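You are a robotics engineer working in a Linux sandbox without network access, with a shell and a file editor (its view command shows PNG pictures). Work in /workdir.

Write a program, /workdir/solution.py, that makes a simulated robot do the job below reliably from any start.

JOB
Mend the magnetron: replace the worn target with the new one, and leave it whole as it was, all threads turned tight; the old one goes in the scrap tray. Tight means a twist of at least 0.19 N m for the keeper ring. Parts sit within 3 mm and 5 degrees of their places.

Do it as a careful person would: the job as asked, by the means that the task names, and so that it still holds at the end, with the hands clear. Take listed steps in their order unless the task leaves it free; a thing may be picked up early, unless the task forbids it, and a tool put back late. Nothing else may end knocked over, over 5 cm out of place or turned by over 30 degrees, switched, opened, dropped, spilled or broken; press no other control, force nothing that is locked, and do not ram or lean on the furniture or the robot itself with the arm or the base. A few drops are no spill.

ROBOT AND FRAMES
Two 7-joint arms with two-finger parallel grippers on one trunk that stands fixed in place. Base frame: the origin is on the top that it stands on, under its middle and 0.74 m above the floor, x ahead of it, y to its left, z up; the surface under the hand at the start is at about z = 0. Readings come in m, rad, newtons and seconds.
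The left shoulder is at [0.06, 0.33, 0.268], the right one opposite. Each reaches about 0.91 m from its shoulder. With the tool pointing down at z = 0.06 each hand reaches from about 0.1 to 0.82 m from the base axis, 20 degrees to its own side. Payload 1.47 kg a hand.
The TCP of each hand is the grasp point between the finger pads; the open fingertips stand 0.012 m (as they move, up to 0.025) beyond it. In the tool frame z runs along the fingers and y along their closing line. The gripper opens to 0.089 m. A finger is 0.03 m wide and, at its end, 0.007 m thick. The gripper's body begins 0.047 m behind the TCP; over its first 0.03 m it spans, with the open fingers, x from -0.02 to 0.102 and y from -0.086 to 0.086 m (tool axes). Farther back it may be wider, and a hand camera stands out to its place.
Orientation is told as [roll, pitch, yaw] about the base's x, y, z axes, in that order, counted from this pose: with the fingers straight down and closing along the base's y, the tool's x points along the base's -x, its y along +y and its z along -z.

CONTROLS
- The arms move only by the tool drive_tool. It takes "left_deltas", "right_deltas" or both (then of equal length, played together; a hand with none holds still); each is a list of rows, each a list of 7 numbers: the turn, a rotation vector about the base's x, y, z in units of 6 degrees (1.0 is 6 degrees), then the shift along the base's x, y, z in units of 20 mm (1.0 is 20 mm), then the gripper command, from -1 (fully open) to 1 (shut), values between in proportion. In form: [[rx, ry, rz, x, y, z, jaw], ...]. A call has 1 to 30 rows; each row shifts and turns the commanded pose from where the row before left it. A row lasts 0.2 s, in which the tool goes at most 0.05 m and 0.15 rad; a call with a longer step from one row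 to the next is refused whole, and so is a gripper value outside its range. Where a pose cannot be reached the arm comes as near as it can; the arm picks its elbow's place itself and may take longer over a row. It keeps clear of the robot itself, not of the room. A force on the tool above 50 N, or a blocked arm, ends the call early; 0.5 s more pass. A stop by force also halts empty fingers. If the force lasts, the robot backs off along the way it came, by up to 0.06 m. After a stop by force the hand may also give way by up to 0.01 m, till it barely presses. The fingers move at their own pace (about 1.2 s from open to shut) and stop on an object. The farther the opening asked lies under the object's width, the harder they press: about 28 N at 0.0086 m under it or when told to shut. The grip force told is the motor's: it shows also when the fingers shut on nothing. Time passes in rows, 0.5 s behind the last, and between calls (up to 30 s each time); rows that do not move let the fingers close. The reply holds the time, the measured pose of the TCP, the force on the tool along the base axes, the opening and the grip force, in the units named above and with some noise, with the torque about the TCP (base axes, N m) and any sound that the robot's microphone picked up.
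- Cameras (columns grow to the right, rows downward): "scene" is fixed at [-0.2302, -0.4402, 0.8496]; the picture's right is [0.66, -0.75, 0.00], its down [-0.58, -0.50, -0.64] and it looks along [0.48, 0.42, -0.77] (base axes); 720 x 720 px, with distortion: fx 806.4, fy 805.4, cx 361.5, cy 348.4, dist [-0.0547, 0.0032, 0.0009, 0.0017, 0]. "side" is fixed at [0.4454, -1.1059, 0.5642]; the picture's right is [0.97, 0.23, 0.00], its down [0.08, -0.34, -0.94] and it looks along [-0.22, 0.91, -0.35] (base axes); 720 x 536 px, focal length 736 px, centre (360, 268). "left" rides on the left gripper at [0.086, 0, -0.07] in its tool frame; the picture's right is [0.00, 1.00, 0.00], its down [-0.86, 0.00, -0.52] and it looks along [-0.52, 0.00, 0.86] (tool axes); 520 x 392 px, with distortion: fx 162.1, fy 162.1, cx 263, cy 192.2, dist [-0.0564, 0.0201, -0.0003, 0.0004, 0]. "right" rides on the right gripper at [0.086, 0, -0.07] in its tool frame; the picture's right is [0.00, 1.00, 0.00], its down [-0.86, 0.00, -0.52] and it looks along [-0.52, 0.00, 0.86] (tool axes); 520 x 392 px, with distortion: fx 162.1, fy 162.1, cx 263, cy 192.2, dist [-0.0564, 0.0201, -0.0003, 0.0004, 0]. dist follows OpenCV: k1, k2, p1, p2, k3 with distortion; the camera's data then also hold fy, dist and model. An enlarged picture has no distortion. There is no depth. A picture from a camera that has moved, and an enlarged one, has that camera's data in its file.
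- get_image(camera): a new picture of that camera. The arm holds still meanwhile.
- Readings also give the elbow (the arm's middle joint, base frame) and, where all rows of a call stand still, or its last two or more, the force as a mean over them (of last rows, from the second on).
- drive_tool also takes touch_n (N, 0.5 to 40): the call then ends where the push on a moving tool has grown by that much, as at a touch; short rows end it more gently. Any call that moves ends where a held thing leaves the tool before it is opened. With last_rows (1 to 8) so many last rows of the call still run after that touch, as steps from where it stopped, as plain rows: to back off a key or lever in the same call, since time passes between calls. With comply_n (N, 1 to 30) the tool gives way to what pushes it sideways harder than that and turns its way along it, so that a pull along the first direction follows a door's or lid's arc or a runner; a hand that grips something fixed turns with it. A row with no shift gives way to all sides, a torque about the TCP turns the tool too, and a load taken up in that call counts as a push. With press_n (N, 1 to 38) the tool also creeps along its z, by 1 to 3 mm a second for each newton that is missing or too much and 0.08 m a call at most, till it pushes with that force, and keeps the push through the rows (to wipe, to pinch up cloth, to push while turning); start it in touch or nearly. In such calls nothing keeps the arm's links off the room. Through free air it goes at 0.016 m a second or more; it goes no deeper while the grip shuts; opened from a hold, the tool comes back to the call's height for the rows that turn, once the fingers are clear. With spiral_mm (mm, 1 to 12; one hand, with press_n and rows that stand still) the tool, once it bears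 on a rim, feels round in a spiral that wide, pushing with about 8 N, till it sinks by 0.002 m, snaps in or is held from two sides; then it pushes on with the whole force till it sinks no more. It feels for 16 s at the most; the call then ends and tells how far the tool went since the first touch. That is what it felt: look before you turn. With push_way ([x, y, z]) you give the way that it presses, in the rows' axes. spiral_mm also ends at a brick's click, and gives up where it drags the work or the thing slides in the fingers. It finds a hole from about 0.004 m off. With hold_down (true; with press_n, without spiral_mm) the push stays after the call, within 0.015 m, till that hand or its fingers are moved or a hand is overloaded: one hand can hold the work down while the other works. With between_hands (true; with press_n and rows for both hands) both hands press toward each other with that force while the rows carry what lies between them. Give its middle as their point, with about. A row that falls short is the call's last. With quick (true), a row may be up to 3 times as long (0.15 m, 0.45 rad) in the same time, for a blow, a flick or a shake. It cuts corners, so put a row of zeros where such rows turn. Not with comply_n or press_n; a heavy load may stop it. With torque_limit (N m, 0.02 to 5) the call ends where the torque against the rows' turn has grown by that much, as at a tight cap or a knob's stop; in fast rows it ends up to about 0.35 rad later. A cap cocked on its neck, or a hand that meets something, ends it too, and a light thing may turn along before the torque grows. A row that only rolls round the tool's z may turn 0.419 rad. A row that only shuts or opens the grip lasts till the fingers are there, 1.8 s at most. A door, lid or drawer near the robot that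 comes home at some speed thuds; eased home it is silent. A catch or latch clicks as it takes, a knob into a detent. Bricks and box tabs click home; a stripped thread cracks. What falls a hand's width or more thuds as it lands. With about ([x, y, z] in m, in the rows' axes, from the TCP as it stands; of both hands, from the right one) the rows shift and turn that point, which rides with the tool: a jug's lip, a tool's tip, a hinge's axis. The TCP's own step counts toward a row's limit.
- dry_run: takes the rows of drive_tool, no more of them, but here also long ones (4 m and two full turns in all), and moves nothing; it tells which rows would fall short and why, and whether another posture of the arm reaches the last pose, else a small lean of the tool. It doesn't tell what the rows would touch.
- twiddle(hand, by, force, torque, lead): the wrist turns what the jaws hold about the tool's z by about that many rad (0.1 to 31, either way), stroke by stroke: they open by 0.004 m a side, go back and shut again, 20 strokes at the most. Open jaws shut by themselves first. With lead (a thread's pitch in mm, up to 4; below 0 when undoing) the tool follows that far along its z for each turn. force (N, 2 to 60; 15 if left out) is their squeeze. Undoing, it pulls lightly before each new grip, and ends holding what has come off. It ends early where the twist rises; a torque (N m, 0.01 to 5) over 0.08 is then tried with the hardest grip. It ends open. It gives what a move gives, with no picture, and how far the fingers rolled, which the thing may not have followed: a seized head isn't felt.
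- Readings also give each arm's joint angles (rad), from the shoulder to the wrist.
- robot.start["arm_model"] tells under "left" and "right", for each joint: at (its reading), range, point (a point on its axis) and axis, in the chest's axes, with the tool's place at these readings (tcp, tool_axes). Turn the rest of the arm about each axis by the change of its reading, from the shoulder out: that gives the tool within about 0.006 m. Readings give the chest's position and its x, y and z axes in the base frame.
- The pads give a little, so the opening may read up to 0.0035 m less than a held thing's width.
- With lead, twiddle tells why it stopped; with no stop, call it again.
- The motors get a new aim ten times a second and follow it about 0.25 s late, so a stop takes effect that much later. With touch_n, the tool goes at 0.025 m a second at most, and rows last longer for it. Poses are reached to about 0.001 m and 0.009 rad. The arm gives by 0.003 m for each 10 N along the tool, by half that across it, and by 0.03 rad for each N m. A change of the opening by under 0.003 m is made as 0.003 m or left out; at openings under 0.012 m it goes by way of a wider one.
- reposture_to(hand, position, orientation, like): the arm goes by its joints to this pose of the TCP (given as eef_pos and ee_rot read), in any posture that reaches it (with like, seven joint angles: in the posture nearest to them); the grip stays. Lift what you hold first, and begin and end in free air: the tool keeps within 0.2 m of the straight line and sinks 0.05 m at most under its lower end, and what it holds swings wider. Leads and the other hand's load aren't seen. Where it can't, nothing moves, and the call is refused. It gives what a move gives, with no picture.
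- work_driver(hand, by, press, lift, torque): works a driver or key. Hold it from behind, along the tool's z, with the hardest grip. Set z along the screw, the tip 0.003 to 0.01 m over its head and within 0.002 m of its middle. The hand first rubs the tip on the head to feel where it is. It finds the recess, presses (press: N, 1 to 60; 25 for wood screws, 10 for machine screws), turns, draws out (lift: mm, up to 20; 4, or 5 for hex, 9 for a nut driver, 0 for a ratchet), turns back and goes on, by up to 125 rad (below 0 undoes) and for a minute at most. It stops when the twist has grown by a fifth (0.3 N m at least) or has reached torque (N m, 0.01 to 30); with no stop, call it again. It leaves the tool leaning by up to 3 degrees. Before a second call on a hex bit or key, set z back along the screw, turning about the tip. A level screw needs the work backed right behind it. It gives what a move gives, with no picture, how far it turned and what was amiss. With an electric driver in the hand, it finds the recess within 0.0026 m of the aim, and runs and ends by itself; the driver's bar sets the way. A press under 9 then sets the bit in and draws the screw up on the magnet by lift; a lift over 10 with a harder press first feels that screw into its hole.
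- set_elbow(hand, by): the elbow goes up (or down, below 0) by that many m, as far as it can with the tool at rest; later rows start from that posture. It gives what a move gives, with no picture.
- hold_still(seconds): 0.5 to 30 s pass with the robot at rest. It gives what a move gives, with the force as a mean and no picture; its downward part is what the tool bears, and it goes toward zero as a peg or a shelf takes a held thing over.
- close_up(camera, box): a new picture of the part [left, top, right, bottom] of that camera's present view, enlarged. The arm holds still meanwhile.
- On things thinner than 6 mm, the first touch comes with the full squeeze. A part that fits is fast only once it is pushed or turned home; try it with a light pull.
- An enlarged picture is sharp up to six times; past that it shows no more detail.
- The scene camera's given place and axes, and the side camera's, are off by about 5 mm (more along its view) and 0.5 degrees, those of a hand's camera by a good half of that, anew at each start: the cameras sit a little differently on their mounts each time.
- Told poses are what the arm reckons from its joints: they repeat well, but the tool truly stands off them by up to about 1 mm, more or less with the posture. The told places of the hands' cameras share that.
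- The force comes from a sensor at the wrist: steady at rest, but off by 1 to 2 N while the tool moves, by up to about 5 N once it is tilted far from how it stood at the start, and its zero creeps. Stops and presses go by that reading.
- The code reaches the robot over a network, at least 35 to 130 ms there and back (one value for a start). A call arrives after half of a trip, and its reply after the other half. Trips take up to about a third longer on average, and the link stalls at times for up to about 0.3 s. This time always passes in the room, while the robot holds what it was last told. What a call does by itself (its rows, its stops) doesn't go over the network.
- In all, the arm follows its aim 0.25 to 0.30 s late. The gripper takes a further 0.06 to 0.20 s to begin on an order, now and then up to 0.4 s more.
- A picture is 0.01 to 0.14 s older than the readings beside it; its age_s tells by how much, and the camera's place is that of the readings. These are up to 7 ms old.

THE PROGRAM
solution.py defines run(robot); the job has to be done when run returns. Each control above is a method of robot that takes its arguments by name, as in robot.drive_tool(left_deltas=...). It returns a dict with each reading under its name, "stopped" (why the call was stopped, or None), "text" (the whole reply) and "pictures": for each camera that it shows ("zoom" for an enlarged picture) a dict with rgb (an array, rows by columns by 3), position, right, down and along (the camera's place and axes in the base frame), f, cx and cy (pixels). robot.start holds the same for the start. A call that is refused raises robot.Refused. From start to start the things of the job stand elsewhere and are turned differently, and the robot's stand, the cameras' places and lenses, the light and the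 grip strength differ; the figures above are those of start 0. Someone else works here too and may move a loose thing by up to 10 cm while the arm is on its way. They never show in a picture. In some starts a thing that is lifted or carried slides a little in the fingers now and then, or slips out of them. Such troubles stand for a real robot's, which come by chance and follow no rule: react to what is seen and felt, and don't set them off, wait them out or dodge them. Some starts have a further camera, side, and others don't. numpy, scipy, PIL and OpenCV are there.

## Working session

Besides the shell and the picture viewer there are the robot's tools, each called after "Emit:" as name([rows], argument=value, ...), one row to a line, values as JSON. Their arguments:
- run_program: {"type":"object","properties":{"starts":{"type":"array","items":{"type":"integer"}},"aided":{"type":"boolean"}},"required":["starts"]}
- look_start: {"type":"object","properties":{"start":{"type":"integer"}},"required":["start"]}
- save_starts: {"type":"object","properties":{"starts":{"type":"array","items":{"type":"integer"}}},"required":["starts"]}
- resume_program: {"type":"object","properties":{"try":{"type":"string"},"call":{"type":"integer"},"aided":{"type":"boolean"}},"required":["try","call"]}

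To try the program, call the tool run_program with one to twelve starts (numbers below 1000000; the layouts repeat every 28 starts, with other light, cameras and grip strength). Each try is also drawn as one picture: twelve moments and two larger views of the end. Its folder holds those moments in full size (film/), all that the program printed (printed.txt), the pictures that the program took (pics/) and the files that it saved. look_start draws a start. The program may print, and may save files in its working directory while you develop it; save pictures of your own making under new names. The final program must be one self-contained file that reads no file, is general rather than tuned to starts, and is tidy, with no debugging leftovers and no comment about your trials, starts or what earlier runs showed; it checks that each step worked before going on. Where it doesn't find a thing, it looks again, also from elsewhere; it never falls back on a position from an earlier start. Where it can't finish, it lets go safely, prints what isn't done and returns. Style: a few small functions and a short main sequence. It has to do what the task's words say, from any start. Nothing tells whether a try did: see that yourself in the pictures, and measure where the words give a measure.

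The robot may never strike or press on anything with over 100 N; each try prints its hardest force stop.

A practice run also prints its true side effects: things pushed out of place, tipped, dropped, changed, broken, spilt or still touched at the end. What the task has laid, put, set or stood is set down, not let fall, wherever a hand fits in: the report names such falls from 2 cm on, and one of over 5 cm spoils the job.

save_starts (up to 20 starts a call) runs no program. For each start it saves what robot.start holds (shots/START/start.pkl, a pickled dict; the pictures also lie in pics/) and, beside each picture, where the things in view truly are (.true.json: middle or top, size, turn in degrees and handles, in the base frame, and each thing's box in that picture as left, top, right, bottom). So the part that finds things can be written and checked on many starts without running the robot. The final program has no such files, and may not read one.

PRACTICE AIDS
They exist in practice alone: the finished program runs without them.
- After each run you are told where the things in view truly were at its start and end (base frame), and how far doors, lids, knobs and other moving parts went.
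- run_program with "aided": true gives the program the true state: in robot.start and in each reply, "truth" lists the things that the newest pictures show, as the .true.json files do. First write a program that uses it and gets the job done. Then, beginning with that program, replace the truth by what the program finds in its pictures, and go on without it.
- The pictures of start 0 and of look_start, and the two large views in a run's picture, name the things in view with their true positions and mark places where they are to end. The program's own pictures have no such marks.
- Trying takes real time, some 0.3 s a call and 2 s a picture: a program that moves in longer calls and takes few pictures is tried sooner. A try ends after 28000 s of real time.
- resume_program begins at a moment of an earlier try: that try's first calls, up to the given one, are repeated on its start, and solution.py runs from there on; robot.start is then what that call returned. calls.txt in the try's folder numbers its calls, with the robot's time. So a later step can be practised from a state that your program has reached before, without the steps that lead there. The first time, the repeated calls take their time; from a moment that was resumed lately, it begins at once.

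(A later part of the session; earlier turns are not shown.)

```bash
cd /workdir && ls runs/017_start9 | head -20; grep -v "^   #" runs/017_start9/log.txt | cut -c1-230 | head -330
```

```text
bench.pkl
calls.txt
data
film
film.png
log.txt
pics
printed.txt
solution.py
== survey
== survey > overview
chose cost 0.00 strain 0.16 of 143 at [0.28 0.17 0.31] yaw 0.00 lean [ 0.  0. -0.]
chose cost 0.00 strain 0.01 of 143 at [0.28 0.17 0.31] yaw 3.14 lean [0. 0. 0.]
chose cost 0.00 strain 0.02 of 143 at [ 0.28 -0.15  0.31] yaw 3.14 lean [ 0.  0. -0.]
chose cost 0.00 strain 0.04 of 143 at [ 0.28 -0.15  0.31] yaw 0.00 lean [0. 0. 0.]
== survey > find magnetron
== survey > find magnetron > calibrate [260.0 135.0 0.0] tilt 0.0 turn 0.0
chose cost 0.00 strain 0.02 of 143 at [0.26  0.135 0.18 ] yaw 1.17 lean [0. 0. 0.]
chose cost 0.00 strain 0.00 of 143 at [0.26  0.135 0.22 ] yaw 2.37 lean [0. 0. 0.]
chose cost 0.00 strain 0.02 of 143 at [0.26  0.135 0.18 ] yaw 3.57 lean [0. 0. 0.]
calibration [ 1.7 -0.3  2.7 -0.3 -0.3  0.6 -1.8 -0.8 -0.  -1.6] 0.74
-> calibrate [260.2 130.2 -0.0] tilt 0.0 turn -0.1 mount [ 1.7 -0.3  2.7 -0.3 -0.3  0.6]
== survey > find scrap tray
chose cost 0.00 strain 0.02 of 143 at [0.27   0.33   0.1228] yaw 4.04 lean [0. 0. 0.]
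chose cost 0.00 strain 0.02 of 143 at [0.27   0.33   0.1228] yaw 2.24 lean [0. 0. 0.]
measure scrap tray: [266.0 329.0 -0.0] tilt 0.0 turn -0.1 s=0.64 d=(-4.0 -1.0 -0.0) | true [0.265, 0.33, 0.013] z[0.0, 0.025] yaw -90.0 tilt 0
measure scrap tray: [266.0 329.0 -0.0] tilt 0.0 turn -0.1 s=0.64 d=(1.0 -1.0 -0.0) | true [0.265, 0.33, 0.013] z[0.0, 0.025] yaw -90.0 tilt 0
measure scrap tray: [268.1 328.2 -1.8] tilt 0.0 turn 81.2 s=0.33 d=(3.1 3.2 -1.8) | true [0.265, 0.33, 0.013] z[0.0, 0.025] yaw -90.0 tilt 0
measure scrap tray: [269.8 329.9 -0.8] tilt 0.0 turn 8.1 s=0.34 d=(2.3 -0.1 -0.8) | true [0.265, 0.33, 0.013] z[0.0, 0.025] yaw -90.0 tilt 0
measure scrap tray: [280.3 329.1 0.0] tilt 0.0 turn 0.2 s=0.44 d=(-4.7 1.6 0.0) | true [0.265, 0.33, 0.013] z[0.0, 0.025] yaw -90.0 tilt 0
measure scrap tray: [279.3 328.5 2.8] tilt 0.0 turn 80.9 s=0.31 d=(-5.7 1.0 2.8) | true [0.265, 0.33, 0.013] z[0.0, 0.025] yaw -90.0 tilt 0
measure scrap tray: [263.1 339.7 -5.5] tilt 0.0 turn 80.3 s=0.28 d=(-1.9 -5.3 -5.5) | true [0.265, 0.33, 0.013] z[0.0, 0.025] yaw -90.0 tilt 0
== survey > find new target on its stand
chose cost 0.00 strain 0.02 of 143 at [ 0.13  -0.035  0.126] yaw 2.66 lean [0. 0. 0.]
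chose cost 0.00 strain 0.02 of 143 at [ 0.13  -0.035  0.126] yaw 0.86 lean [ 0.  0. -0.]
measure new target on its stand: [132.1 -33.0 -0.4] tilt 0.0 turn 0.0 s=0.85 d=(2.1 2.0 -0.4) | true [0.132, -0.033, 0.029] z[0.026, 0.032] yaw -85.0 tilt 0
measure new target on its stand: [132.1 -33.0 -0.4] tilt 0.0 turn 0.0 s=0.85 d=(-0.4 -0.5 -0.4) | true [0.132, -0.033, 0.029] z[0.026, 0.032] yaw -85.0 tilt 0
measure new target on its stand: [119.9 -49.9 2.5] tilt 0.0 turn 0.0 s=0.10 d=(-0.1 0.1 2.5) | true [0.132, -0.033, 0.029] z[0.026, 0.032] yaw -85.0 tilt 0
measure new target on its stand: [114.3 -19.4 -3.3] tilt 0.0 turn 0.0 s=0.08 d=(-0.7 0.6 -3.3) | true [0.132, -0.033, 0.029] z[0.026, 0.032] yaw -85.0 tilt 0
== empty_hand
== take_off shutter
== take_off shutter > pick
== take_off shutter > pick > approach
chose cost 0.00 strain 0.02 of 105 at [0.2601 0.0648 0.1433] yaw 3.14 lean [ 0.  0. -0.] [3.142 0.    0.   ]
measure shutter: [260.4 64.5 101.2] tilt 0.0 turn 89.9 s=0.68 d=(0.3 -0.3 0.2) | true [0.26, 0.105, 0.116] z[0.101, 0.131] yaw -90.0 tilt 0
== take_off shutter > pick > close_on
== take_off shutter > pick > check_hold
measure shutter: [259.9 64.9 124.5] tilt 0.0 turn 89.7 s=0.65 d=(-0.2 0.1 -0.7) | true [0.26, 0.105, 0.14] z[0.125, 0.155] yaw -90.0 tilt 0
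== take_off shutter > park
== take_off shutter > park > put
chose cost 0.00 strain 0.02 of 106 at [ 0.2601 -0.1019  0.0428] yaw 3.14 lean [-0. -0. -0.]
== take_off shutter > park > put > check_hold
measure shutter: [259.4 -101.8 33.3] tilt 0.1 turn 90.0 s=0.64 d=(-0.0 0.3 0.3) | true [0.259, -0.062, 0.049] z[0.033, 0.064] yaw -90.0 tilt 0
== take_off shutter > park > put > release
measure shutter: [260.1 -102.1 -0.4] tilt 0.1 turn 90.1 s=0.71 d=(0.2 -0.2 -0.1) | true [0.259, -0.062, 0.015] z[0.0, 0.03] yaw -90.0 tilt 0
== empty_hand
== take_off chimney
== take_off chimney > pick
== take_off chimney > pick > approach
chose cost 0.01 strain 0.00 of 1830 at [0.2602 0.1302 0.1034] yaw 2.44 lean [0. 0. 0.] [4.014 0.    0.   ]
measure chimney: [260.3 130.2 75.2] tilt 0.0 turn -0.1 s=0.74 d=(0.1 0.0 0.2) | true [0.26, 0.13, 0.087] z[0.075, 0.099] yaw -90.0 tilt 0
== take_off chimney > pick > close_on
== take_off chimney > pick > check_hold
measure chimney: [260.8 130.3 94.1] tilt 0.1 turn -0.1 s=0.86 d=(-0.0 0.1 -0.1) | true [0.261, 0.13, 0.106] z[0.094, 0.118] yaw -90.0 tilt 0
== take_off chimney > park
== take_off chimney > park > put
chose cost 0.00 strain 0.01 of 101 at [ 0.1802 -0.1253  0.0287] yaw 2.45 lean [-0.  0. -0.]
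== take_off chimney > park > put > check_hold
measure chimney: [179.7 -124.9 33.3] tilt 0.0 turn -0.1 s=0.90 d=(0.1 0.1 0.2) | true [0.179, -0.125, 0.045] z[0.033, 0.057] yaw -90.0 tilt 0
== take_off chimney > park > put > release
measure chimney: [179.8 -125.9 -0.2] tilt 0.0 turn -0.1 s=0.84 d=(-0.1 -0.5 -0.0) | true [0.179, -0.126, 0.012] z[0.0, 0.024] yaw -90.0 tilt 0
== empty_hand
== take_off ground shield
== take_off ground shield > pick
== take_off ground shield > pick > approach
chose cost 0.10 strain 0.00 of 1256 at [0.2602 0.1302 0.0763] yaw 2.44 lean [0. 0. 0.] [4.014 0.    0.   ]
measure ground shield: [260.6 129.9 32.0] tilt 0.0 turn -0.1 s=0.75 d=(0.4 -0.3 0.0) | true [0.26, 0.13, 0.057] z[0.032, 0.082] yaw -90.0 tilt 0
== take_off ground shield > pick > close_on
== take_off ground shield > pick > check_hold
measure ground shield: [260.0 129.9 81.8] tilt 0.0 turn -0.1 s=0.88 d=(-0.3 0.3 -0.4) | true [0.26, 0.13, 0.107] z[0.082, 0.132] yaw -90.0 tilt 0
== take_off ground shield > park
== take_off ground shield > park > put
chose cost 0.00 strain 0.01 of 108 at [ 0.3351 -0.1601  0.0452] yaw 2.45 lean [-0.  0.  0.]
== take_off ground shield > park > put > check_hold
measure ground shield: [334.4 -159.5 33.5] tilt 0.0 turn -0.1 s=0.89 d=(-0.1 0.3 0.3) | true [0.334, -0.16, 0.059] z[0.034, 0.084] yaw -90.0 tilt 0
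== take_off ground shield > park > put > release
measure ground shield: [335.6 -160.4 -0.5] tilt 0.1 turn -0.1 s=0.86 d=(0.2 -0.3 0.1) | true [0.335, -0.161, 0.025] z[0.0, 0.05] yaw -90.0 tilt 0
== empty_hand
== take_off keeper ring
== take_off keeper ring > turn_ring
chose cost -1.82 strain 0.04 of 16 at [0.2602 0.1302 0.0787] yaw 0.60 lean [0. 0. 0.] 1.92
== take_off keeper ring > turn_ring > close_on
== take_off keeper ring > pick
== take_off keeper ring > pick > approach
chose cost 0.07 strain 0.00 of 1310 at [0.2602 0.1302 0.0818] yaw 2.44 lean [0. 0. 0.] [4.014 0.    0.   ]
measure keeper ring: [260.6 130.2 57.5] tilt 0.0 turn -0.1 s=0.81 d=(0.4 0.0 -0.2) | true [0.26, 0.13, 0.065] z[0.058, 0.073] yaw -70.0 tilt 0
== take_off keeper ring > pick > close_on
== take_off keeper ring > pick > check_hold
measure keeper ring: [260.6 129.6 79.0] tilt 0.1 turn -0.1 s=0.85 d=(0.1 -0.4 -0.1) | true [0.26, 0.129, 0.086] z[0.079, 0.094] yaw -70.0 tilt 0
== take_off keeper ring > park
== take_off keeper ring > park > put
chose cost 0.00 strain 0.00 of 84 at [ 0.3292 -0.0097  0.0241] yaw 2.45 lean [-0.  0. -0.]
== take_off keeper ring > park > put > check_hold
measure keeper ring: [329.1 -10.3 32.7] tilt 0.0 turn -0.1 s=0.87 d=(-0.5 0.7 -0.1) | true [0.329, -0.011, 0.04] z[0.033, 0.048] yaw -70.0 tilt 0
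== take_off keeper ring > park > put > release
measure keeper ring: [330.1 -10.5 -0.2] tilt 0.0 turn -0.1 s=0.92 d=(0.1 -0.5 0.2) | true [0.33, -0.011, 0.008] z[0.0, 0.015] yaw -70.0 tilt 0
== empty_hand
== scrap worn target
== scrap worn target > examine [266.0 329.0 -0.0] tilt 0.0 turn -0.1
chose cost 0.00 strain 0.02 of 143 at [0.266  0.329  0.1227] yaw 2.24 lean [0. 0. 0.]
chose cost 0.00 strain 0.02 of 143 at [0.266  0.329  0.1227] yaw 4.04 lean [0. 0. 0.]
measure scrap tray: [266.0 329.1 0.4] tilt 0.0 turn -0.2 s=0.65 d=(-0.1 0.1 0.4) | true [0.265, 0.33, 0.013] z[0.0, 0.025] yaw -90.0 tilt 0
measure scrap tray: [266.0 329.1 0.4] tilt 0.0 turn -0.2 s=0.64 d=(-0.1 0.1 0.4) | true [0.265, 0.33, 0.013] z[0.0, 0.025] yaw -90.0 tilt 0
measure scrap tray: [264.8 328.1 1.4] tilt 0.0 turn 80.5 s=0.33 d=(1.2 -0.9 1.4) | true [0.265, 0.33, 0.013] z[0.0, 0.025] yaw -90.0 tilt 0
measure scrap tray: [269.3 329.8 0.0] tilt 3.1 turn 5.6 s=0.40 d=(-1.8 0.8 0.0) | true [0.265, 0.33, 0.013] z[0.0, 0.025] yaw -90.0 tilt 0
measure scrap tray: [256.2 329.4 -9.2] tilt 0.0 turn 9.6 s=0.31 d=(5.2 -2.1 -9.2) | true [0.265, 0.33, 0.013] z[0.0, 0.025] yaw -90.0 tilt 0
measure scrap tray: [274.1 342.8 -2.0] tilt 3.5 turn 20.0 s=0.30 d=(0.5 -1.2 -2.0) | true [0.265, 0.33, 0.013] z[0.0, 0.025] yaw -90.0 tilt 0
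measure scrap tray: [273.4 325.9 -0.1] tilt 0.0 turn 70.5 s=0.27 d=(-0.2 -0.6 -0.1) | true [0.265, 0.33, 0.013] z[0.0, 0.025] yaw -90.0 tilt 0
-> examine [266.0 329.1 0.4] tilt 0.0 turn -0.2 mount [ 1.7 -0.3  2.7 -0.3 -0.3  0.6]
== scrap worn target > pick
== scrap worn target > pick > approach
chose cost 0.85 strain 0.00 of 1127 at [0.2602 0.1302 0.0856] yaw 2.44 lean [0. 0. 0.] [4.014 0.    0.   ]
measure worn target: [260.4 130.3 60.1] tilt 0.0 turn -0.1 s=0.89 d=(0.2 0.1 0.1) | true [0.26, 0.13, 0.063] z[0.06, 0.066] yaw -90.0 tilt 0
== scrap worn target > pick > close_on
== scrap worn target > pick > check_hold
measure worn target: [260.6 130.3 74.6] tilt 0.0 turn -0.1 s=0.92 d=(-0.0 0.2 0.4) | true [0.26, 0.13, 0.077] z[0.074, 0.081] yaw -90.0 tilt 0
== scrap worn target > put
chose cost 0.00 strain 0.01 of 180 at [0.2658 0.3287 0.0294] yaw 2.45 lean [ 0. -0. -0.]
== scrap worn target > put > check_hold
measure worn target: [265.4 328.9 36.6] tilt 0.2 turn 0.3 s=0.92 d=(-0.1 -0.2 0.2) | true [0.265, 0.329, 0.039] z[0.036, 0.043] yaw -90.0 tilt 0
== scrap worn target > put > release
measure worn target: [266.6 328.9 4.4] tilt 0.2 turn 0.3 s=0.87 d=(0.1 -0.4 -0.3) | true [0.266, 0.329, 0.007] z[0.004, 0.01] yaw -90.0 tilt 0
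== scrap worn target > examine [266.0 329.1 0.4] tilt 0.0 turn -0.2
chose cost 0.00 strain 0.02 of 143 at [0.266  0.3291 0.1231] yaw 2.24 lean [0. 0. 0.]
chose cost 0.00 strain 0.02 of 143 at [0.266  0.3291 0.1231] yaw 4.04 lean [0. 0. 0.]
measure scrap tray: [266.3 329.4 0.2] tilt 0.0 turn -0.2 s=0.67 d=(0.3 0.3 -0.2) | true [0.265, 0.33, 0.013] z[0.0, 0.025] yaw -90.0 tilt 0
measure scrap tray: [266.3 329.4 0.2] tilt 0.0 turn -0.2 s=0.67 d=(0.3 0.3 0.2) | true [0.265, 0.33, 0.013] z[0.0, 0.025] yaw -90.0 tilt 0
measure scrap tray: [264.8 327.8 2.4] tilt 0.0 turn 81.3 s=0.36 d=(-1.2 1.2 2.4) | true [0.265, 0.33, 0.013] z[0.0, 0.025] yaw -90.0 tilt 0
measure scrap tray: [267.1 329.9 -5.3] tilt 0.0 turn 9.5 s=0.30 d=(-1.4 0.7 -5.3) | true [0.265, 0.33, 0.013] z[0.0, 0.025] yaw -90.0 tilt 0
measure scrap tray: [265.8 321.1 3.5] tilt 0.0 turn 70.0 s=0.27 d=(2.4 -0.6 3.5) | true [0.265, 0.33, 0.013] z[0.0, 0.025] yaw -90.0 tilt 0
measure scrap tray: [272.1 341.3 -2.6] tilt 0.0 turn 19.3 s=0.28 d=(1.2 -0.4 -2.6) | true [0.265, 0.33, 0.013] z[0.0, 0.025] yaw -90.0 tilt 0
measure scrap tray: [277.8 324.5 1.1] tilt 0.0 turn 20.4 s=0.25 d=(-0.6 5.3 1.1) | true [0.265, 0.33, 0.013] z[0.0, 0.025] yaw -90.0 tilt 0
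-> examine [266.3 329.4 0.2] tilt 0.0 turn -0.2 mount [ 1.7 -0.3  2.7 -0.3 -0.3  0.6]
== empty_hand
== fit new target
== fit new target > pick
== fit new target > pick > approach
chose cost 0.03 strain 0.00 of 1711 at [ 0.1321 -0.033   0.0467] yaw 1.75 lean [ 0.  0. -0.] [3.316 0.    0.   ]
measure new target: [132.1 -33.0 25.7] tilt 0.0 turn 0.0 s=0.88 d=(0.0 0.0 0.1) | true [0.132, -0.033, 0.029] z[0.026, 0.032] yaw -85.0 tilt 0
== fit new target > pick > close_on
== fit new target > pick > check_hold
measure new target: [132.2 -32.2 42.0] tilt 0.0 turn 0.0 s=0.77 d=(0.4 0.3 0.5) | true [0.131, -0.033, 0.045] z[0.042, 0.048] yaw -85.0 tilt 0
== fit new target > put
chose cost 0.00 strain 0.01 of 29 at [0.2597 0.1297 0.0862] yaw 1.75 lean [-0.  0. -0.]
== fit new target > put > check_hold
measure new target: [260.0 130.4 78.5] tilt 0.1 turn -0.0 s=0.81 d=(-0.2 0.1 -0.2) | true [0.26, 0.13, 0.082] z[0.078, 0.085] yaw -85.0 tilt 0
== fit new target > put > release
measure new target: [260.4 127.8 63.8] tilt 2.4 turn -0.0 s=0.71 d=(0.0 -2.5 -1.2) | true [0.26, 0.13, 0.063] z[0.06, 0.066] yaw -88.0 tilt 0
== fit new target > confirm_seated
measure new target: [260.4 127.8 63.7] tilt 2.4 turn -0.0 s=0.69 d=(0.0 0.0 -0.1) | true [0.26, 0.13, 0.063] z[0.06, 0.066] yaw -88.0 tilt 0
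!! confirm_seated Mishap it does not sit in its place
!! fit Mishap it does not sit in its place
== empty_hand
== fit new target
== fit new target > pick
== fit new target > pick > approach
chose cost 0.26 strain 0.00 of 1425 at [0.2603 0.1279 0.0856] yaw 2.27 lean [0. 0. 0.] [3.84 0.   0.  ]
measure new target: [261.7 127.6 64.3] tilt 2.4 turn -0.0 s=0.64 d=(1.3 -0.2 0.6) | true [0.26, 0.13, 0.063] z[0.06, 0.066] yaw -88.0 tilt 0
== fit new target > pick > close_on
== fit new target > pick > check_hold
measure new target: [259.5 131.2 73.1] tilt 0.8 turn -0.1 s=0.83 d=(-2.0 3.3 -4.7) | true [0.26, 0.13, 0.077] z[0.074, 0.08] yaw -88.0 tilt 0
== fit new target > put
chose cost 0.00 strain 0.00 of 32 at [0.2622 0.127  0.0862] yaw 2.27 lean [0.   0.01 0.  ]
== fit new target > put > check_hold
measure new target: [259.8 130.2 74.9] tilt 0.1 turn -0.1 s=0.83 d=(-0.4 -0.1 -0.2) | true [0.26, 0.129, 0.079] z[0.075, 0.082] yaw -88.0 tilt 1
== fit new target > put > release
measure new target: [260.4 129.8 60.5] tilt 0.1 turn -0.1 s=0.80 d=(0.5 -0.1 0.5) | true [0.26, 0.13, 0.063] z[0.06, 0.066] yaw -88.0 tilt 0
== fit new target > confirm_seated
measure new target: [260.7 130.0 60.4] tilt 0.1 turn -0.1 s=0.67 d=(0.2 0.2 -0.2) | true [0.26, 0.13, 0.063] z[0.06, 0.066] yaw -88.0 tilt 0
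== empty_hand
== screw_on keeper ring
== screw_on keeper ring > fit
== screw_on keeper ring > fit > pick
== screw_on keeper ring > fit > pick > approach
chose cost 0.00 strain 0.00 of 1491 at [ 0.3301 -0.0105  0.0238] yaw 2.44 lean [0. 0. 0.] [4.014 0.    0.   ]
measure keeper ring: [329.6 -9.9 -0.7] tilt 0.0 turn -0.1 s=0.92 d=(-0.4 0.6 -0.4) | true [0.33, -0.011, 0.008] z[0.0, 0.015] yaw -70.0 tilt 0
== screw_on keeper ring > fit > pick > close_on
== screw_on keeper ring > fit > pick > check_hold
measure keeper ring: [329.8 -10.4 32.9] tilt 0.0 turn -0.0 s=0.86 d=(0.6 -0.5 0.6) | true [0.329, -0.011, 0.041] z[0.033, 0.048] yaw -70.0 tilt 0
== screw_on keeper ring > fit > put
chose cost 0.10 strain 0.00 of 26 at [0.2593 0.1308 0.078 ] yaw 2.44 lean [0. 0. 0.]
== screw_on keeper ring > fit > put > check_hold
measure keeper ring: [259.7 130.4 94.1] tilt 0.1 turn -0.1 s=0.90 d=(0.1 0.0 0.1) | true [0.259, 0.13, 0.102] z[0.094, 0.109] yaw -70.0 tilt 0
== screw_on keeper ring > fit > put > release
measure keeper ring: [260.3 130.2 57.5] tilt 0.1 turn -0.0 s=0.85 d=(0.1 0.1 -0.2) | true [0.26, 0.13, 0.065] z[0.058, 0.073] yaw -70.0 tilt 0
== screw_on keeper ring > fit > confirm_seated
< truncated lines 197-212 >
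...eld: [336.7 -160.5 32.7] tilt 0.1 turn -0.1 s=0.90 d=(-0.2 0.1 0.5) | true [0.336, -0.161, 0.058] z[0.033, 0.083] yaw -90.0 tilt 0
== press_on ground shield > fit > put
chose cost 0.10 strain 0.00 of 26 at [0.2601 0.1304 0.076 ] yaw 2.45 lean [-0. -0.  0.]
== press_on ground shield > fit > put > check_hold
measure ground shield: [259.8 131.0 101.6] tilt 0.2 turn 0.3 s=0.92 d=(-0.4 0.5 -0.5) | true [0.259, 0.131, 0.127] z[0.102, 0.152] yaw -90.0 tilt 0
== press_on ground shield > fit > put > release
measure ground shield: [260.6 130.2 32.8] tilt 0.3 turn 0.3 s=0.79 d=(0.8 -0.5 -0.4) | true [0.26, 0.13, 0.058] z[0.033, 0.083] yaw -90.0 tilt 0
== press_on ground shield > fit > confirm_seated
measure ground shield: [260.6 130.2 32.9] tilt 0.3 turn 0.3 s=0.79 d=(0.0 -0.0 0.1) | true [0.26, 0.13, 0.058] z[0.033, 0.083] yaw -90.0 tilt 0
== press_on ground shield > confirm_seated
measure ground shield: [260.5 129.5 26.3] tilt 0.0 turn -0.1 s=0.18 d=(0.3 -0.7 -5.7) | true [0.26, 0.13, 0.096] z[0.071, 0.122] yaw -90.0 tilt 0
!! confirm_seated Mishap it does not sit in its place
!! press_on Mishap it does not sit in its place
== empty_hand
== press_on ground shield
== press_on ground shield > fit
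== press_on ground shield > fit > pick
== press_on ground shield > fit > pick > approach
== press_on ground shield > fit > pick > approach > find ground shield
chose cost 0.00 strain 0.02 of 143 at [0.2602 0.1302 0.1672] yaw 3.26 lean [0. 0. 0.]
chose cost 0.00 strain 0.02 of 143 at [0.2602 0.1302 0.1672] yaw 1.46 lean [0. 0. 0.]
measure ground shield: [262.9 128.4 29.1] tilt 0.0 turn -0.1 s=0.17 d=(2.7 -1.8 -2.9) | true [0.26, 0.13, 0.136] z[0.11, 0.161] yaw -146.0 tilt 0
measure ground shield: [276.8 103.4 91.9] tilt 45.8 turn 0.0 s=0.16 d=(4.1 3.8 2.5) | true [0.26, 0.13, 0.136] z[0.11, 0.161] yaw -146.0 tilt 0
measure ground shield: [261.9 128.7 112.7] tilt 180.0 turn 0.0 s=0.15 d=(-3.3 -1.5 -7.2) | true [0.26, 0.13, 0.136] z[0.11, 0.161] yaw -146.0 tilt 0
measure ground shield: [260.4 130.0 68.6] tilt 0.0 turn 0.0 s=0.13 d=(-2.3 -0.2 -0.8) | true [0.26, 0.13, 0.136] z[0.11, 0.161] yaw -146.0 tilt 0
measure ground shield: [264.1 141.4 117.7] tilt 157.1 turn 0.0 s=0.16 d=(-1.0 1.3 -4.1) | true [0.26, 0.13, 0.136] z[0.11, 0.161] yaw -146.0 tilt 0
measure ground shield: [267.4 148.6 124.5] tilt 157.1 turn 0.0 s=0.12 d=(0.3 -1.1 0.3) | true [0.26, 0.13, 0.136] z[0.11, 0.161] yaw -146.0 tilt 0
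measure ground shield: [285.6 124.2 83.4] tilt 45.8 turn 0.0 s=0.13 d=(4.8 -1.0 -4.2) | true [0.26, 0.13, 0.136] z[0.11, 0.161] yaw -146.0 tilt 0
chose cost 0.00 strain 0.02 of 143 at [0.2602 0.1302 0.21  ] yaw 1.16 lean [0. 0. 0.]
chose cost 0.00 strain 0.00 of 143 at [0.2602 0.1302 0.21  ] yaw 2.36 lean [0. 0. 0.]
chose cost 0.00 strain 0.02 of 143 at [0.2602 0.1302 0.21  ] yaw 3.56 lean [0. 0. 0.]
chose cost 0.00 strain 0.02 of 143 at [0.3    0.215  0.1536] yaw 3.59 lean [0. 0. 0.]
chose cost 0.00 strain 0.02 of 143 at [0.3    0.215  0.1536] yaw 1.79 lean [0. 0. 0.]
measure ground shield: [302.8 201.3 26.8] tilt 45.8 turn 0.0 s=0.09 d=(2.8 4.4 0.8) | true [0.3, 0.214, 0.122] z[0.097, 0.147] yaw -127.0 tilt 0
measure ground shield: [280.2 198.8 40.3] tilt 90.0 turn 0.0 s=0.15 d=(0.5 -1.2 2.4) | true [0.3, 0.214, 0.122] z[0.097, 0.147] yaw -127.0 tilt 0
measure ground shield: [299.9 219.1 61.4] tilt 157.1 turn 0.0 s=0.13 d=(-0.1 -0.7 -0.3) | true [0.3, 0.214, 0.122] z[0.097, 0.147] yaw -127.0 tilt 0
measure ground shield: [327.9 199.6 37.6] tilt 90.0 turn 0.0 s=0.19 d=(0.2 -0.4 -0.3) | true [0.3, 0.214, 0.122] z[0.097, 0.147] yaw -127.0 tilt 0
measure ground shield: [295.4 207.7 61.8] tilt 157.1 turn 0.0 s=0.14 d=(0.3 0.2 2.0) | true [0.3, 0.214, 0.122] z[0.097, 0.147] yaw -127.0 tilt 0
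measure ground shield: [303.9 225.2 58.6] tilt 157.1 turn 0.0 s=0.12 d=(0.8 0.8 1.2) | true [0.3, 0.214, 0.122] z[0.097, 0.147] yaw -127.0 tilt 0
measure ground shield: [291.0 201.1 25.2] tilt 90.0 turn 0.0 s=0.13 d=(-1.5 3.8 -9.4) | true [0.3, 0.214, 0.122] z[0.097, 0.147] yaw -127.0 tilt 0
chose cost 0.00 strain 0.02 of 143 at [0.31   0.09   0.1566] yaw 1.48 lean [0. 0. 0.]
chose cost 0.00 strain 0.02 of 143 at [0.31   0.09   0.1566] yaw 3.28 lean [0. 0. 0.]
measure ground shield: [279.7 93.0 41.7] tilt 90.0 turn 0.0 s=0.15 d=(-5.1 3.0 -4.9) | true [0.31, 0.09, 0.125] z[0.1, 0.15] yaw -42.0 tilt 0
measure ground shield: [277.0 71.1 27.7] tilt 90.0 turn 0.0 s=0.15 d=(-0.2 -3.9 -10.2) | true [0.31, 0.09, 0.125] z[0.1, 0.15] yaw -42.0 tilt 0
measure ground shield: [309.3 85.7 56.5] tilt 45.8 turn 0.0 s=0.13 d=(-3.8 -1.8 1.7) | true [0.31, 0.09, 0.125] z[0.1, 0.15] yaw -42.0 tilt 0
measure ground shield: [291.9 123.2 92.0] tilt 134.2 turn 0.0 s=0.17 d=(-3.1 0.0 1.4) | true [0.31, 0.09, 0.125] z[0.1, 0.15] yaw -42.0 tilt 0
measure ground shield: [325.8 75.1 30.4] tilt 90.0 turn 0.0 s=0.21 d=(-1.9 0.1 -7.7) | true [0.31, 0.09, 0.125] z[0.1, 0.15] yaw -42.0 tilt 0
measure ground shield: [310.9 87.4 102.0] tilt 157.1 turn 0.0 s=0.11 d=(1.0 -0.1 1.5) | true [0.31, 0.09, 0.125] z[0.1, 0.15] yaw -42.0 tilt 0
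measure ground shield: [313.0 96.8 64.4] tilt 157.1 turn 0.0 s=0.11 d=(-2.0 1.9 -4.0) | true [0.31, 0.09, 0.125] z[0.1, 0.15] yaw -42.0 tilt 0
chose cost 0.00 strain 0.02 of 143 at [0.29   0.185  0.1828] yaw 3.48 lean [0. 0. 0.]
chose cost 0.00 strain 0.02 of 143 at [0.29   0.185  0.1828] yaw 1.68 lean [0. 0. 0.]
measure ground shield: [286.9 170.7 59.4] tilt 48.7 turn -1.5 s=0.15 d=(-3.1 3.8 4.1) | true [0.29, 0.185, 0.151] z[0.126, 0.177] yaw -134.0 tilt 0
measure ground shield: [280.9 176.2 52.7] tilt 90.0 turn 0.0 s=0.13 d=(-1.6 1.4 1.1) | true [0.29, 0.185, 0.151] z[0.126, 0.177] yaw -134.0 tilt 0
measure ground shield: [300.3 175.4 43.9] tilt 90.0 turn 0.0 s=0.16 d=(-2.2 0.7 1.0) | true [0.29, 0.185, 0.151] z[0.126, 0.177] yaw -134.0 tilt 0
measure ground shield: [270.6 219.1 42.2] tilt 90.0 turn 0.0 s=0.19 d=(-4.4 -1.2 -4.4) | true [0.29, 0.185, 0.151] z[0.126, 0.177] yaw -134.0 tilt 0
measure ground shield: [284.5 185.3 112.6] tilt 157.1 turn 0.0 s=0.13 d=(0.0 -1.7 2.6) | true [0.29, 0.185, 0.151] z[0.126, 0.177] yaw -134.0 tilt 0
measure ground shield: [301.2 219.0 45.7] tilt 90.0 turn 0.0 s=0.12 d=(1.2 -1.3 3.4) | true [0.29, 0.185, 0.151] z[0.126, 0.177] yaw -134.0 tilt 0
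measure ground shield: [276.6 183.6 34.3] tilt 90.0 turn 0.0 s=0.17 d=(1.8 -3.9 -6.6) | true [0.29, 0.185, 0.151] z[0.126, 0.177] yaw -134.0 tilt 0
== press_on ground shield > fit > pick > approach > find ground shield > overview
chose cost 0.00 strain 0.16 of 143 at [0.28 0.17 0.31] yaw 0.00 lean [ 0.  0. -0.]
chose cost 0.00 strain 0.01 of 143 at [0.28 0.17 0.31] yaw 3.14 lean [0. 0. 0.]
chose cost 0.00 strain 0.02 of 143 at [ 0.28 -0.15  0.31] yaw 3.14 lean [ 0.  0. -0.]
chose cost 0.00 strain 0.04 of 143 at [ 0.28 -0.15  0.31] yaw 0.00 lean [0. 0. 0.]
chose cost 0.00 strain 0.02 of 143 at [0.27   0.225  0.1486] yaw 1.78 lean [0. 0. 0.]
chose cost 0.00 strain 0.02 of 143 at [0.27   0.225  0.1486] yaw 3.58 lean [ 0.  0. -0.]
measure ground shield: [269.8 209.3 19.9] tilt 45.8 turn 0.0 s=0.16 d=(-0.2 2.4 -1.1) | true [0.186, -0.095, 0.03] z[-0.011, 0.07] yaw 57.0 tilt 90
measure ground shield: [281.0 252.2 44.5] tilt 134.2 turn 0.0 s=0.18 d=(1.0 1.5 -6.3) | true [0.186, -0.095, 0.03] z[-0.011, 0.07] yaw 57.0 tilt 90
measure ground shield: [257.7 250.5 46.8] tilt 134.2 turn 0.0 s=0.18 d=(0.2 -0.1 -4.1) | true [0.186, -0.095, 0.03] z[-0.011, 0.07] yaw 57.0 tilt 90
measure ground shield: [283.1 220.4 32.5] tilt 90.0 turn 0.0 s=0.27 d=(-1.9 5.7 -2.1) | true [0.186, -0.095, 0.03] z[-0.011, 0.07] yaw 57.0 tilt 90
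measure ground shield: [282.9 215.7 22.2] tilt 45.8 turn 0.0 s=0.17 d=(-2.1 3.8 1.2) | true [0.186, -0.095, 0.03] z[-0.011, 0.07] yaw 57.0 tilt 90
measure ground shield: [261.0 213.4 23.5] tilt 45.8 turn 0.0 s=0.16 d=(1.0 4.0 2.5) | true [0.186, -0.095, 0.03] z[-0.011, 0.07] yaw 57.0 tilt 90
measure ground shield: [269.0 219.5 30.7] tilt 90.0 turn 0.0 s=0.25 d=(4.0 4.8 -3.9) | true [0.186, -0.095, 0.03] z[-0.011, 0.07] yaw 57.0 tilt 90
chose cost 0.00 strain 0.02 of 143 at [0.25   0.225  0.1486] yaw 3.54 lean [ 0.  0. -0.]
chose cost 0.00 strain 0.02 of 143 at [0.25   0.225  0.1486] yaw 1.74 lean [0. 0. 0.]
measure ground shield: [251.2 212.1 17.5] tilt 45.8 turn 0.0 s=0.18 d=(1.2 5.2 -3.5) | true [0.186, -0.095, 0.03] z[-0.011, 0.07] yaw 57.0 tilt 90
measure ground shield: [258.4 250.9 48.1] tilt 134.2 turn 0.0 s=0.18 d=(0.9 0.3 -2.8) | true [0.186, -0.095, 0.03] z[-0.011, 0.07] yaw 57.0 tilt 90
measure ground shield: [257.7 212.1 18.0] tilt 45.8 turn 0.0 s=0.17 d=(-2.3 0.2 -3.0) | true [0.186, -0.095, 0.03] z[-0.011, 0.07] yaw 57.0 tilt 90
measure ground shield: [261.1 220.2 29.8] tilt 90.0 turn 0.0 s=0.25 d=(1.1 5.5 -4.8) | true [0.186, -0.095, 0.03] z[-0.011, 0.07] yaw 57.0 tilt 90
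measure ground shield: [260.0 270.6 25.5] tilt 90.0 turn 0.0 s=0.20 d=(-2.5 5.4 -4.1) | true [0.186, -0.095, 0.03] z[-0.011, 0.07] yaw 57.0 tilt 90
measure ground shield: [254.8 182.0 47.6] tilt 90.0 turn 0.0 s=0.20 d=(-0.2 -5.2 2.8) | true [0.186, -0.095, 0.03] z[-0.011, 0.07] yaw 57.0 tilt 90
measure ground shield: [243.3 212.8 16.3] tilt 45.8 turn 0.0 s=0.17 d=(3.3 0.9 -4.8) | true [0.186, -0.095, 0.03] z[-0.011, 0.07] yaw 57.0 tilt 90
chose cost 0.00 strain 0.02 of 143 at [0.29   0.225  0.1486] yaw 1.81 lean [0. 0. 0.]
chose cost 0.00 strain 0.02 of 143 at [0.29   0.225  0.1486] yaw 3.61 lean [0. 0. 0.]
measure ground shield: [294.5 211.7 18.1] tilt 45.8 turn 0.0 s=0.17 d=(4.5 4.8 -2.9) | true [0.186, -0.095, 0.03] z[-0.011, 0.07] yaw 57.0 tilt 90
measure ground shield: [276.3 219.6 33.3] tilt 90.0 turn 0.0 s=0.29 d=(1.3 4.9 -1.3) | true [0.186, -0.095, 0.03] z[-0.011, 0.07] yaw 57.0 tilt 90
measure ground shield: [283.5 214.8 24.8] tilt 45.8 turn 0.0 s=0.17 d=(-1.5 -2.1 3.8) | true [0.186, -0.095, 0.03] z[-0.011, 0.07] yaw 57.0 tilt 90
measure ground shield: [287.0 251.2 46.9] tilt 134.2 turn 0.0 s=0.18 d=(-0.5 3.1 -4.0) | true [0.186, -0.095, 0.03] z[-0.011, 0.07] yaw 57.0 tilt 90
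measure ground shield: [277.6 270.4 25.2] tilt 90.0 turn 0.0 s=0.22 d=(0.1 5.2 -4.4) | true [0.186, -0.095, 0.03] z[-0.011, 0.07] yaw 57.0 tilt 90
measure ground shield: [290.1 219.8 30.3] tilt 90.0 turn 0.0 s=0.22 d=(-4.9 5.0 -4.2) | true [0.186, -0.095, 0.03] z[-0.011, 0.07] yaw 57.0 tilt 90
measure ground shield: [295.6 270.5 23.5] tilt 90.0 turn 0.0 s=0.20 d=(-1.9 5.2 -6.1) | true [0.186, -0.095, 0.03] z[-0.011, 0.07] yaw 57.0 tilt 90
== press_on ground shield > fit > pick > approach > find ground shield > overview
chose cost 0.00 strain 0.04 of 143 at [0.28 0.24 0.31] yaw 0.70 lean [0. 0. 0.]
chose cost 0.00 strain 0.02 of 143 at [0.28 0.24 0.31] yaw 3.84 lean [0. 0. 0.]
chose cost 0.00 strain 0.04 of 143 at [ 0.28 -0.08  0.31] yaw 3.84 lean [0. 0. 0.]
chose cost 0.00 strain 0.03 of 143 at [ 0.28 -0.08  0.31] yaw 0.70 lean [0. 0. 0.]
chose cost 0.00 strain 0.02 of 143 at [0.37   0.795  0.3194] yaw 3.22 lean [ 0.  0. -0.]
chose cost 0.00 strain 0.02 of 143 at [0.37   0.795  0.3194] yaw 5.02 lean [0. 0. 0.]
measure ground shield: [353.8 793.9 193.1] tilt 45.8 turn 0.0 s=0.04 d=(2.0 -1.1 1.3) | true [0.186, -0.095, 0.03] z[-0.011, 0.07] yaw 57.0 tilt 90
measure ground shield: [358.3 834.9 191.5] tilt 90.0 turn 0.0 s=0.19 d=(3.3 -0.4 -2.6) | true [0.186, -0.095, 0.03] z[-0.011, 0.07] yaw 57.0 tilt 90
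measure ground shield: [370.0 836.6 198.0] tilt 90.0 turn 0.0 s=0.12 d=(-5.0 1.4 -9.3) | true [0.186, -0.095, 0.03] z[-0.011, 0.07] yaw 57.0 tilt 90
measure ground shield: [354.4 791.0 188.4] tilt 90.0 turn 0.0 s=0.16 d=(-0.6 6.3 -5.7) | true [0.186, -0.095, 0.03] z[-0.011, 0.07] yaw 57.0 tilt 90
measure ground shield: [387.4 774.7 233.9] tilt 134.2 turn 0.0 s=0.10 d=(4.9 -2.2 -0.2) | true [0.186, -0.095, 0.03] z[-0.011, 0.07] yaw 57.0 tilt 90
measure ground shield: [358.4 782.2 219.5] tilt 134.2 turn 0.0 s=0.10 d=(0.9 2.8 0.0) | true [0.186, -0.095, 0.03] z[-0.011, 0.07] yaw 57.0 tilt 90
measure ground shield: [385.7 816.8 207.2] tilt 45.8 turn 0.0 s=0.09 d=(0.7 -1.3 0.3) | true [0.186, -0.095, 0.03] z[-0.011, 0.07] yaw 57.0 tilt 90
chose cost 0.32 strain 0.02 of 143 at [0.27   0.305  0.1579] yaw 3.90 lean [ 0.  0. -0.]
chose cost 0.32 strain 0.02 of 143 at [0.27   0.305  0.1579] yaw 2.10 lean [0. 0. 0.]
measure ground shield: [254.0 308.8 42.8] tilt 90.0 turn 0.0 s=0.12 d=(-1.2 3.8 -5.2) | true [0.186, -0.095, 0.03] z[-0.011, 0.07] yaw 57.0 tilt 90
measure ground shield: [266.9 320.8 19.9] tilt 45.8 turn 0.0 s=0.20 d=(3.8 3.3 -5.3) | true [0.186, -0.095, 0.03] z[-0.011, 0.07] yaw 57.0 tilt 90
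measure ground shield: [193.5 317.9 77.1] tilt 134.2 turn 0.0 s=0.21 d=(-3.4 2.9 1.1) | true [0.186, -0.095, 0.03] z[-0.011, 0.07] yaw 57.0 tilt 90
measure ground shield: [226.3 313.1 48.0] tilt 134.2 turn 0.0 s=0.17 d=(-0.5 -4.4 -8.9) | true [0.186, -0.095, 0.03] z[-0.011, 0.07] yaw 57.0 tilt 90
measure ground shield: [265.5 301.4 19.1] tilt 45.8 turn 0.0 s=0.16 d=(2.3 3.9 -6.1) | true [0.186, -0.095, 0.03] z[-0.011, 0.07] yaw 57.0 tilt 90
measure ground shield: [184.5 306.5 33.3] tilt 90.0 turn 0.0 s=0.18 d=(-5.2 -1.0 -0.5) | true [0.186, -0.095, 0.03] z[-0.011, 0.07] yaw 57.0 tilt 90
measure ground shield: [254.0 285.6 73.3] tilt 157.1 turn 0.0 s=0.14 d=(2.0 0.1 0.1) | true [0.186, -0.095, 0.03] z[-0.011, 0.07] yaw 57.0 tilt 90
chose cost 0.00 strain 0.02 of 143 at [0.375  0.775  0.3122] yaw 3.20 lean [ 0.  0. -0.]
chose cost 0.00 strain 0.02 of 143 at [0.375  0.775  0.3122] yaw 5.00 lean [0. 0. 0.]
measure ground shield: [355.6 775.8 185.1] tilt 45.8 turn 0.0 s=0.03 d=(-1.3 0.8 0.5) | true [0.186, -0.095, 0.03] z[-0.011, 0.07] yaw 57.0 tilt 90
measure ground shield: [369.9 736.7 177.4] tilt 90.0 turn 0.0 s=0.17 d=(-0.1 -0.6 -2.2) | true [0.186, -0.095, 0.03] z[-0.011, 0.07] yaw 57.0 tilt 90
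measure ground shield: [393.0 736.6 192.1] tilt 90.0 turn 0.0 s=0.20 d=(3.0 -0.7 0.7) | true [0.186, -0.095, 0.03] z[-0.011, 0.07] yaw 57.0 tilt 90
measure ground shield: [388.5 765.7 235.3] tilt 134.2 turn 0.0 s=0.09 d=(-1.5 1.3 -1.0) | true [0.186, -0.095, 0.03] z[-0.011, 0.07] yaw 57.0 tilt 90
measure ground shield: [358.8 820.3 206.5] tilt 90.0 turn 0.0 s=0.14 d=(-1.2 5.1 9.0) | true [0.186, -0.095, 0.03] z[-0.011, 0.07] yaw 57.0 tilt 90
measure ground shield: [390.0 796.2 204.3] tilt 45.8 turn 0.0 s=0.08 d=(0.0 -1.9 -2.3) | true [0.186, -0.095, 0.03] z[-0.011, 0.07] yaw 57.0 tilt 90
measure ground shield: [404.5 779.7 236.1] tilt 134.2 turn 0.0 s=0.08 d=(4.2 2.5 1.0) | true [0.186, -0.095, 0.03] z[-0.011, 0.07] yaw 57.0 tilt 90
== press_on ground shield > fit > pick > approach > find ground shield > overview
chose cost 0.60 strain 0.08 of 143 at [0.28 0.1  0.31] yaw -0.10 lean [0. 0. 0.]
chose cost 0.00 strain 0.00 of 143 at [0.28 0.1  0.31] yaw 2.44 lean [0. 0. 0.]
chose cost 0.00 strain 0.01 of 143 at [ 0.28 -0.22  0.31] yaw 2.44 lean [0. 0. 0.]
chose cost 0.00 strain 0.30 of 143 at [ 0.28 -0.22  0.31] yaw -0.70 lean [0. 0. 0.]
chose cost 0.00 strain 0.02 of 143 at [0.29   0.285  0.1458] yaw 2.05 lean [0. 0. 0.]
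```

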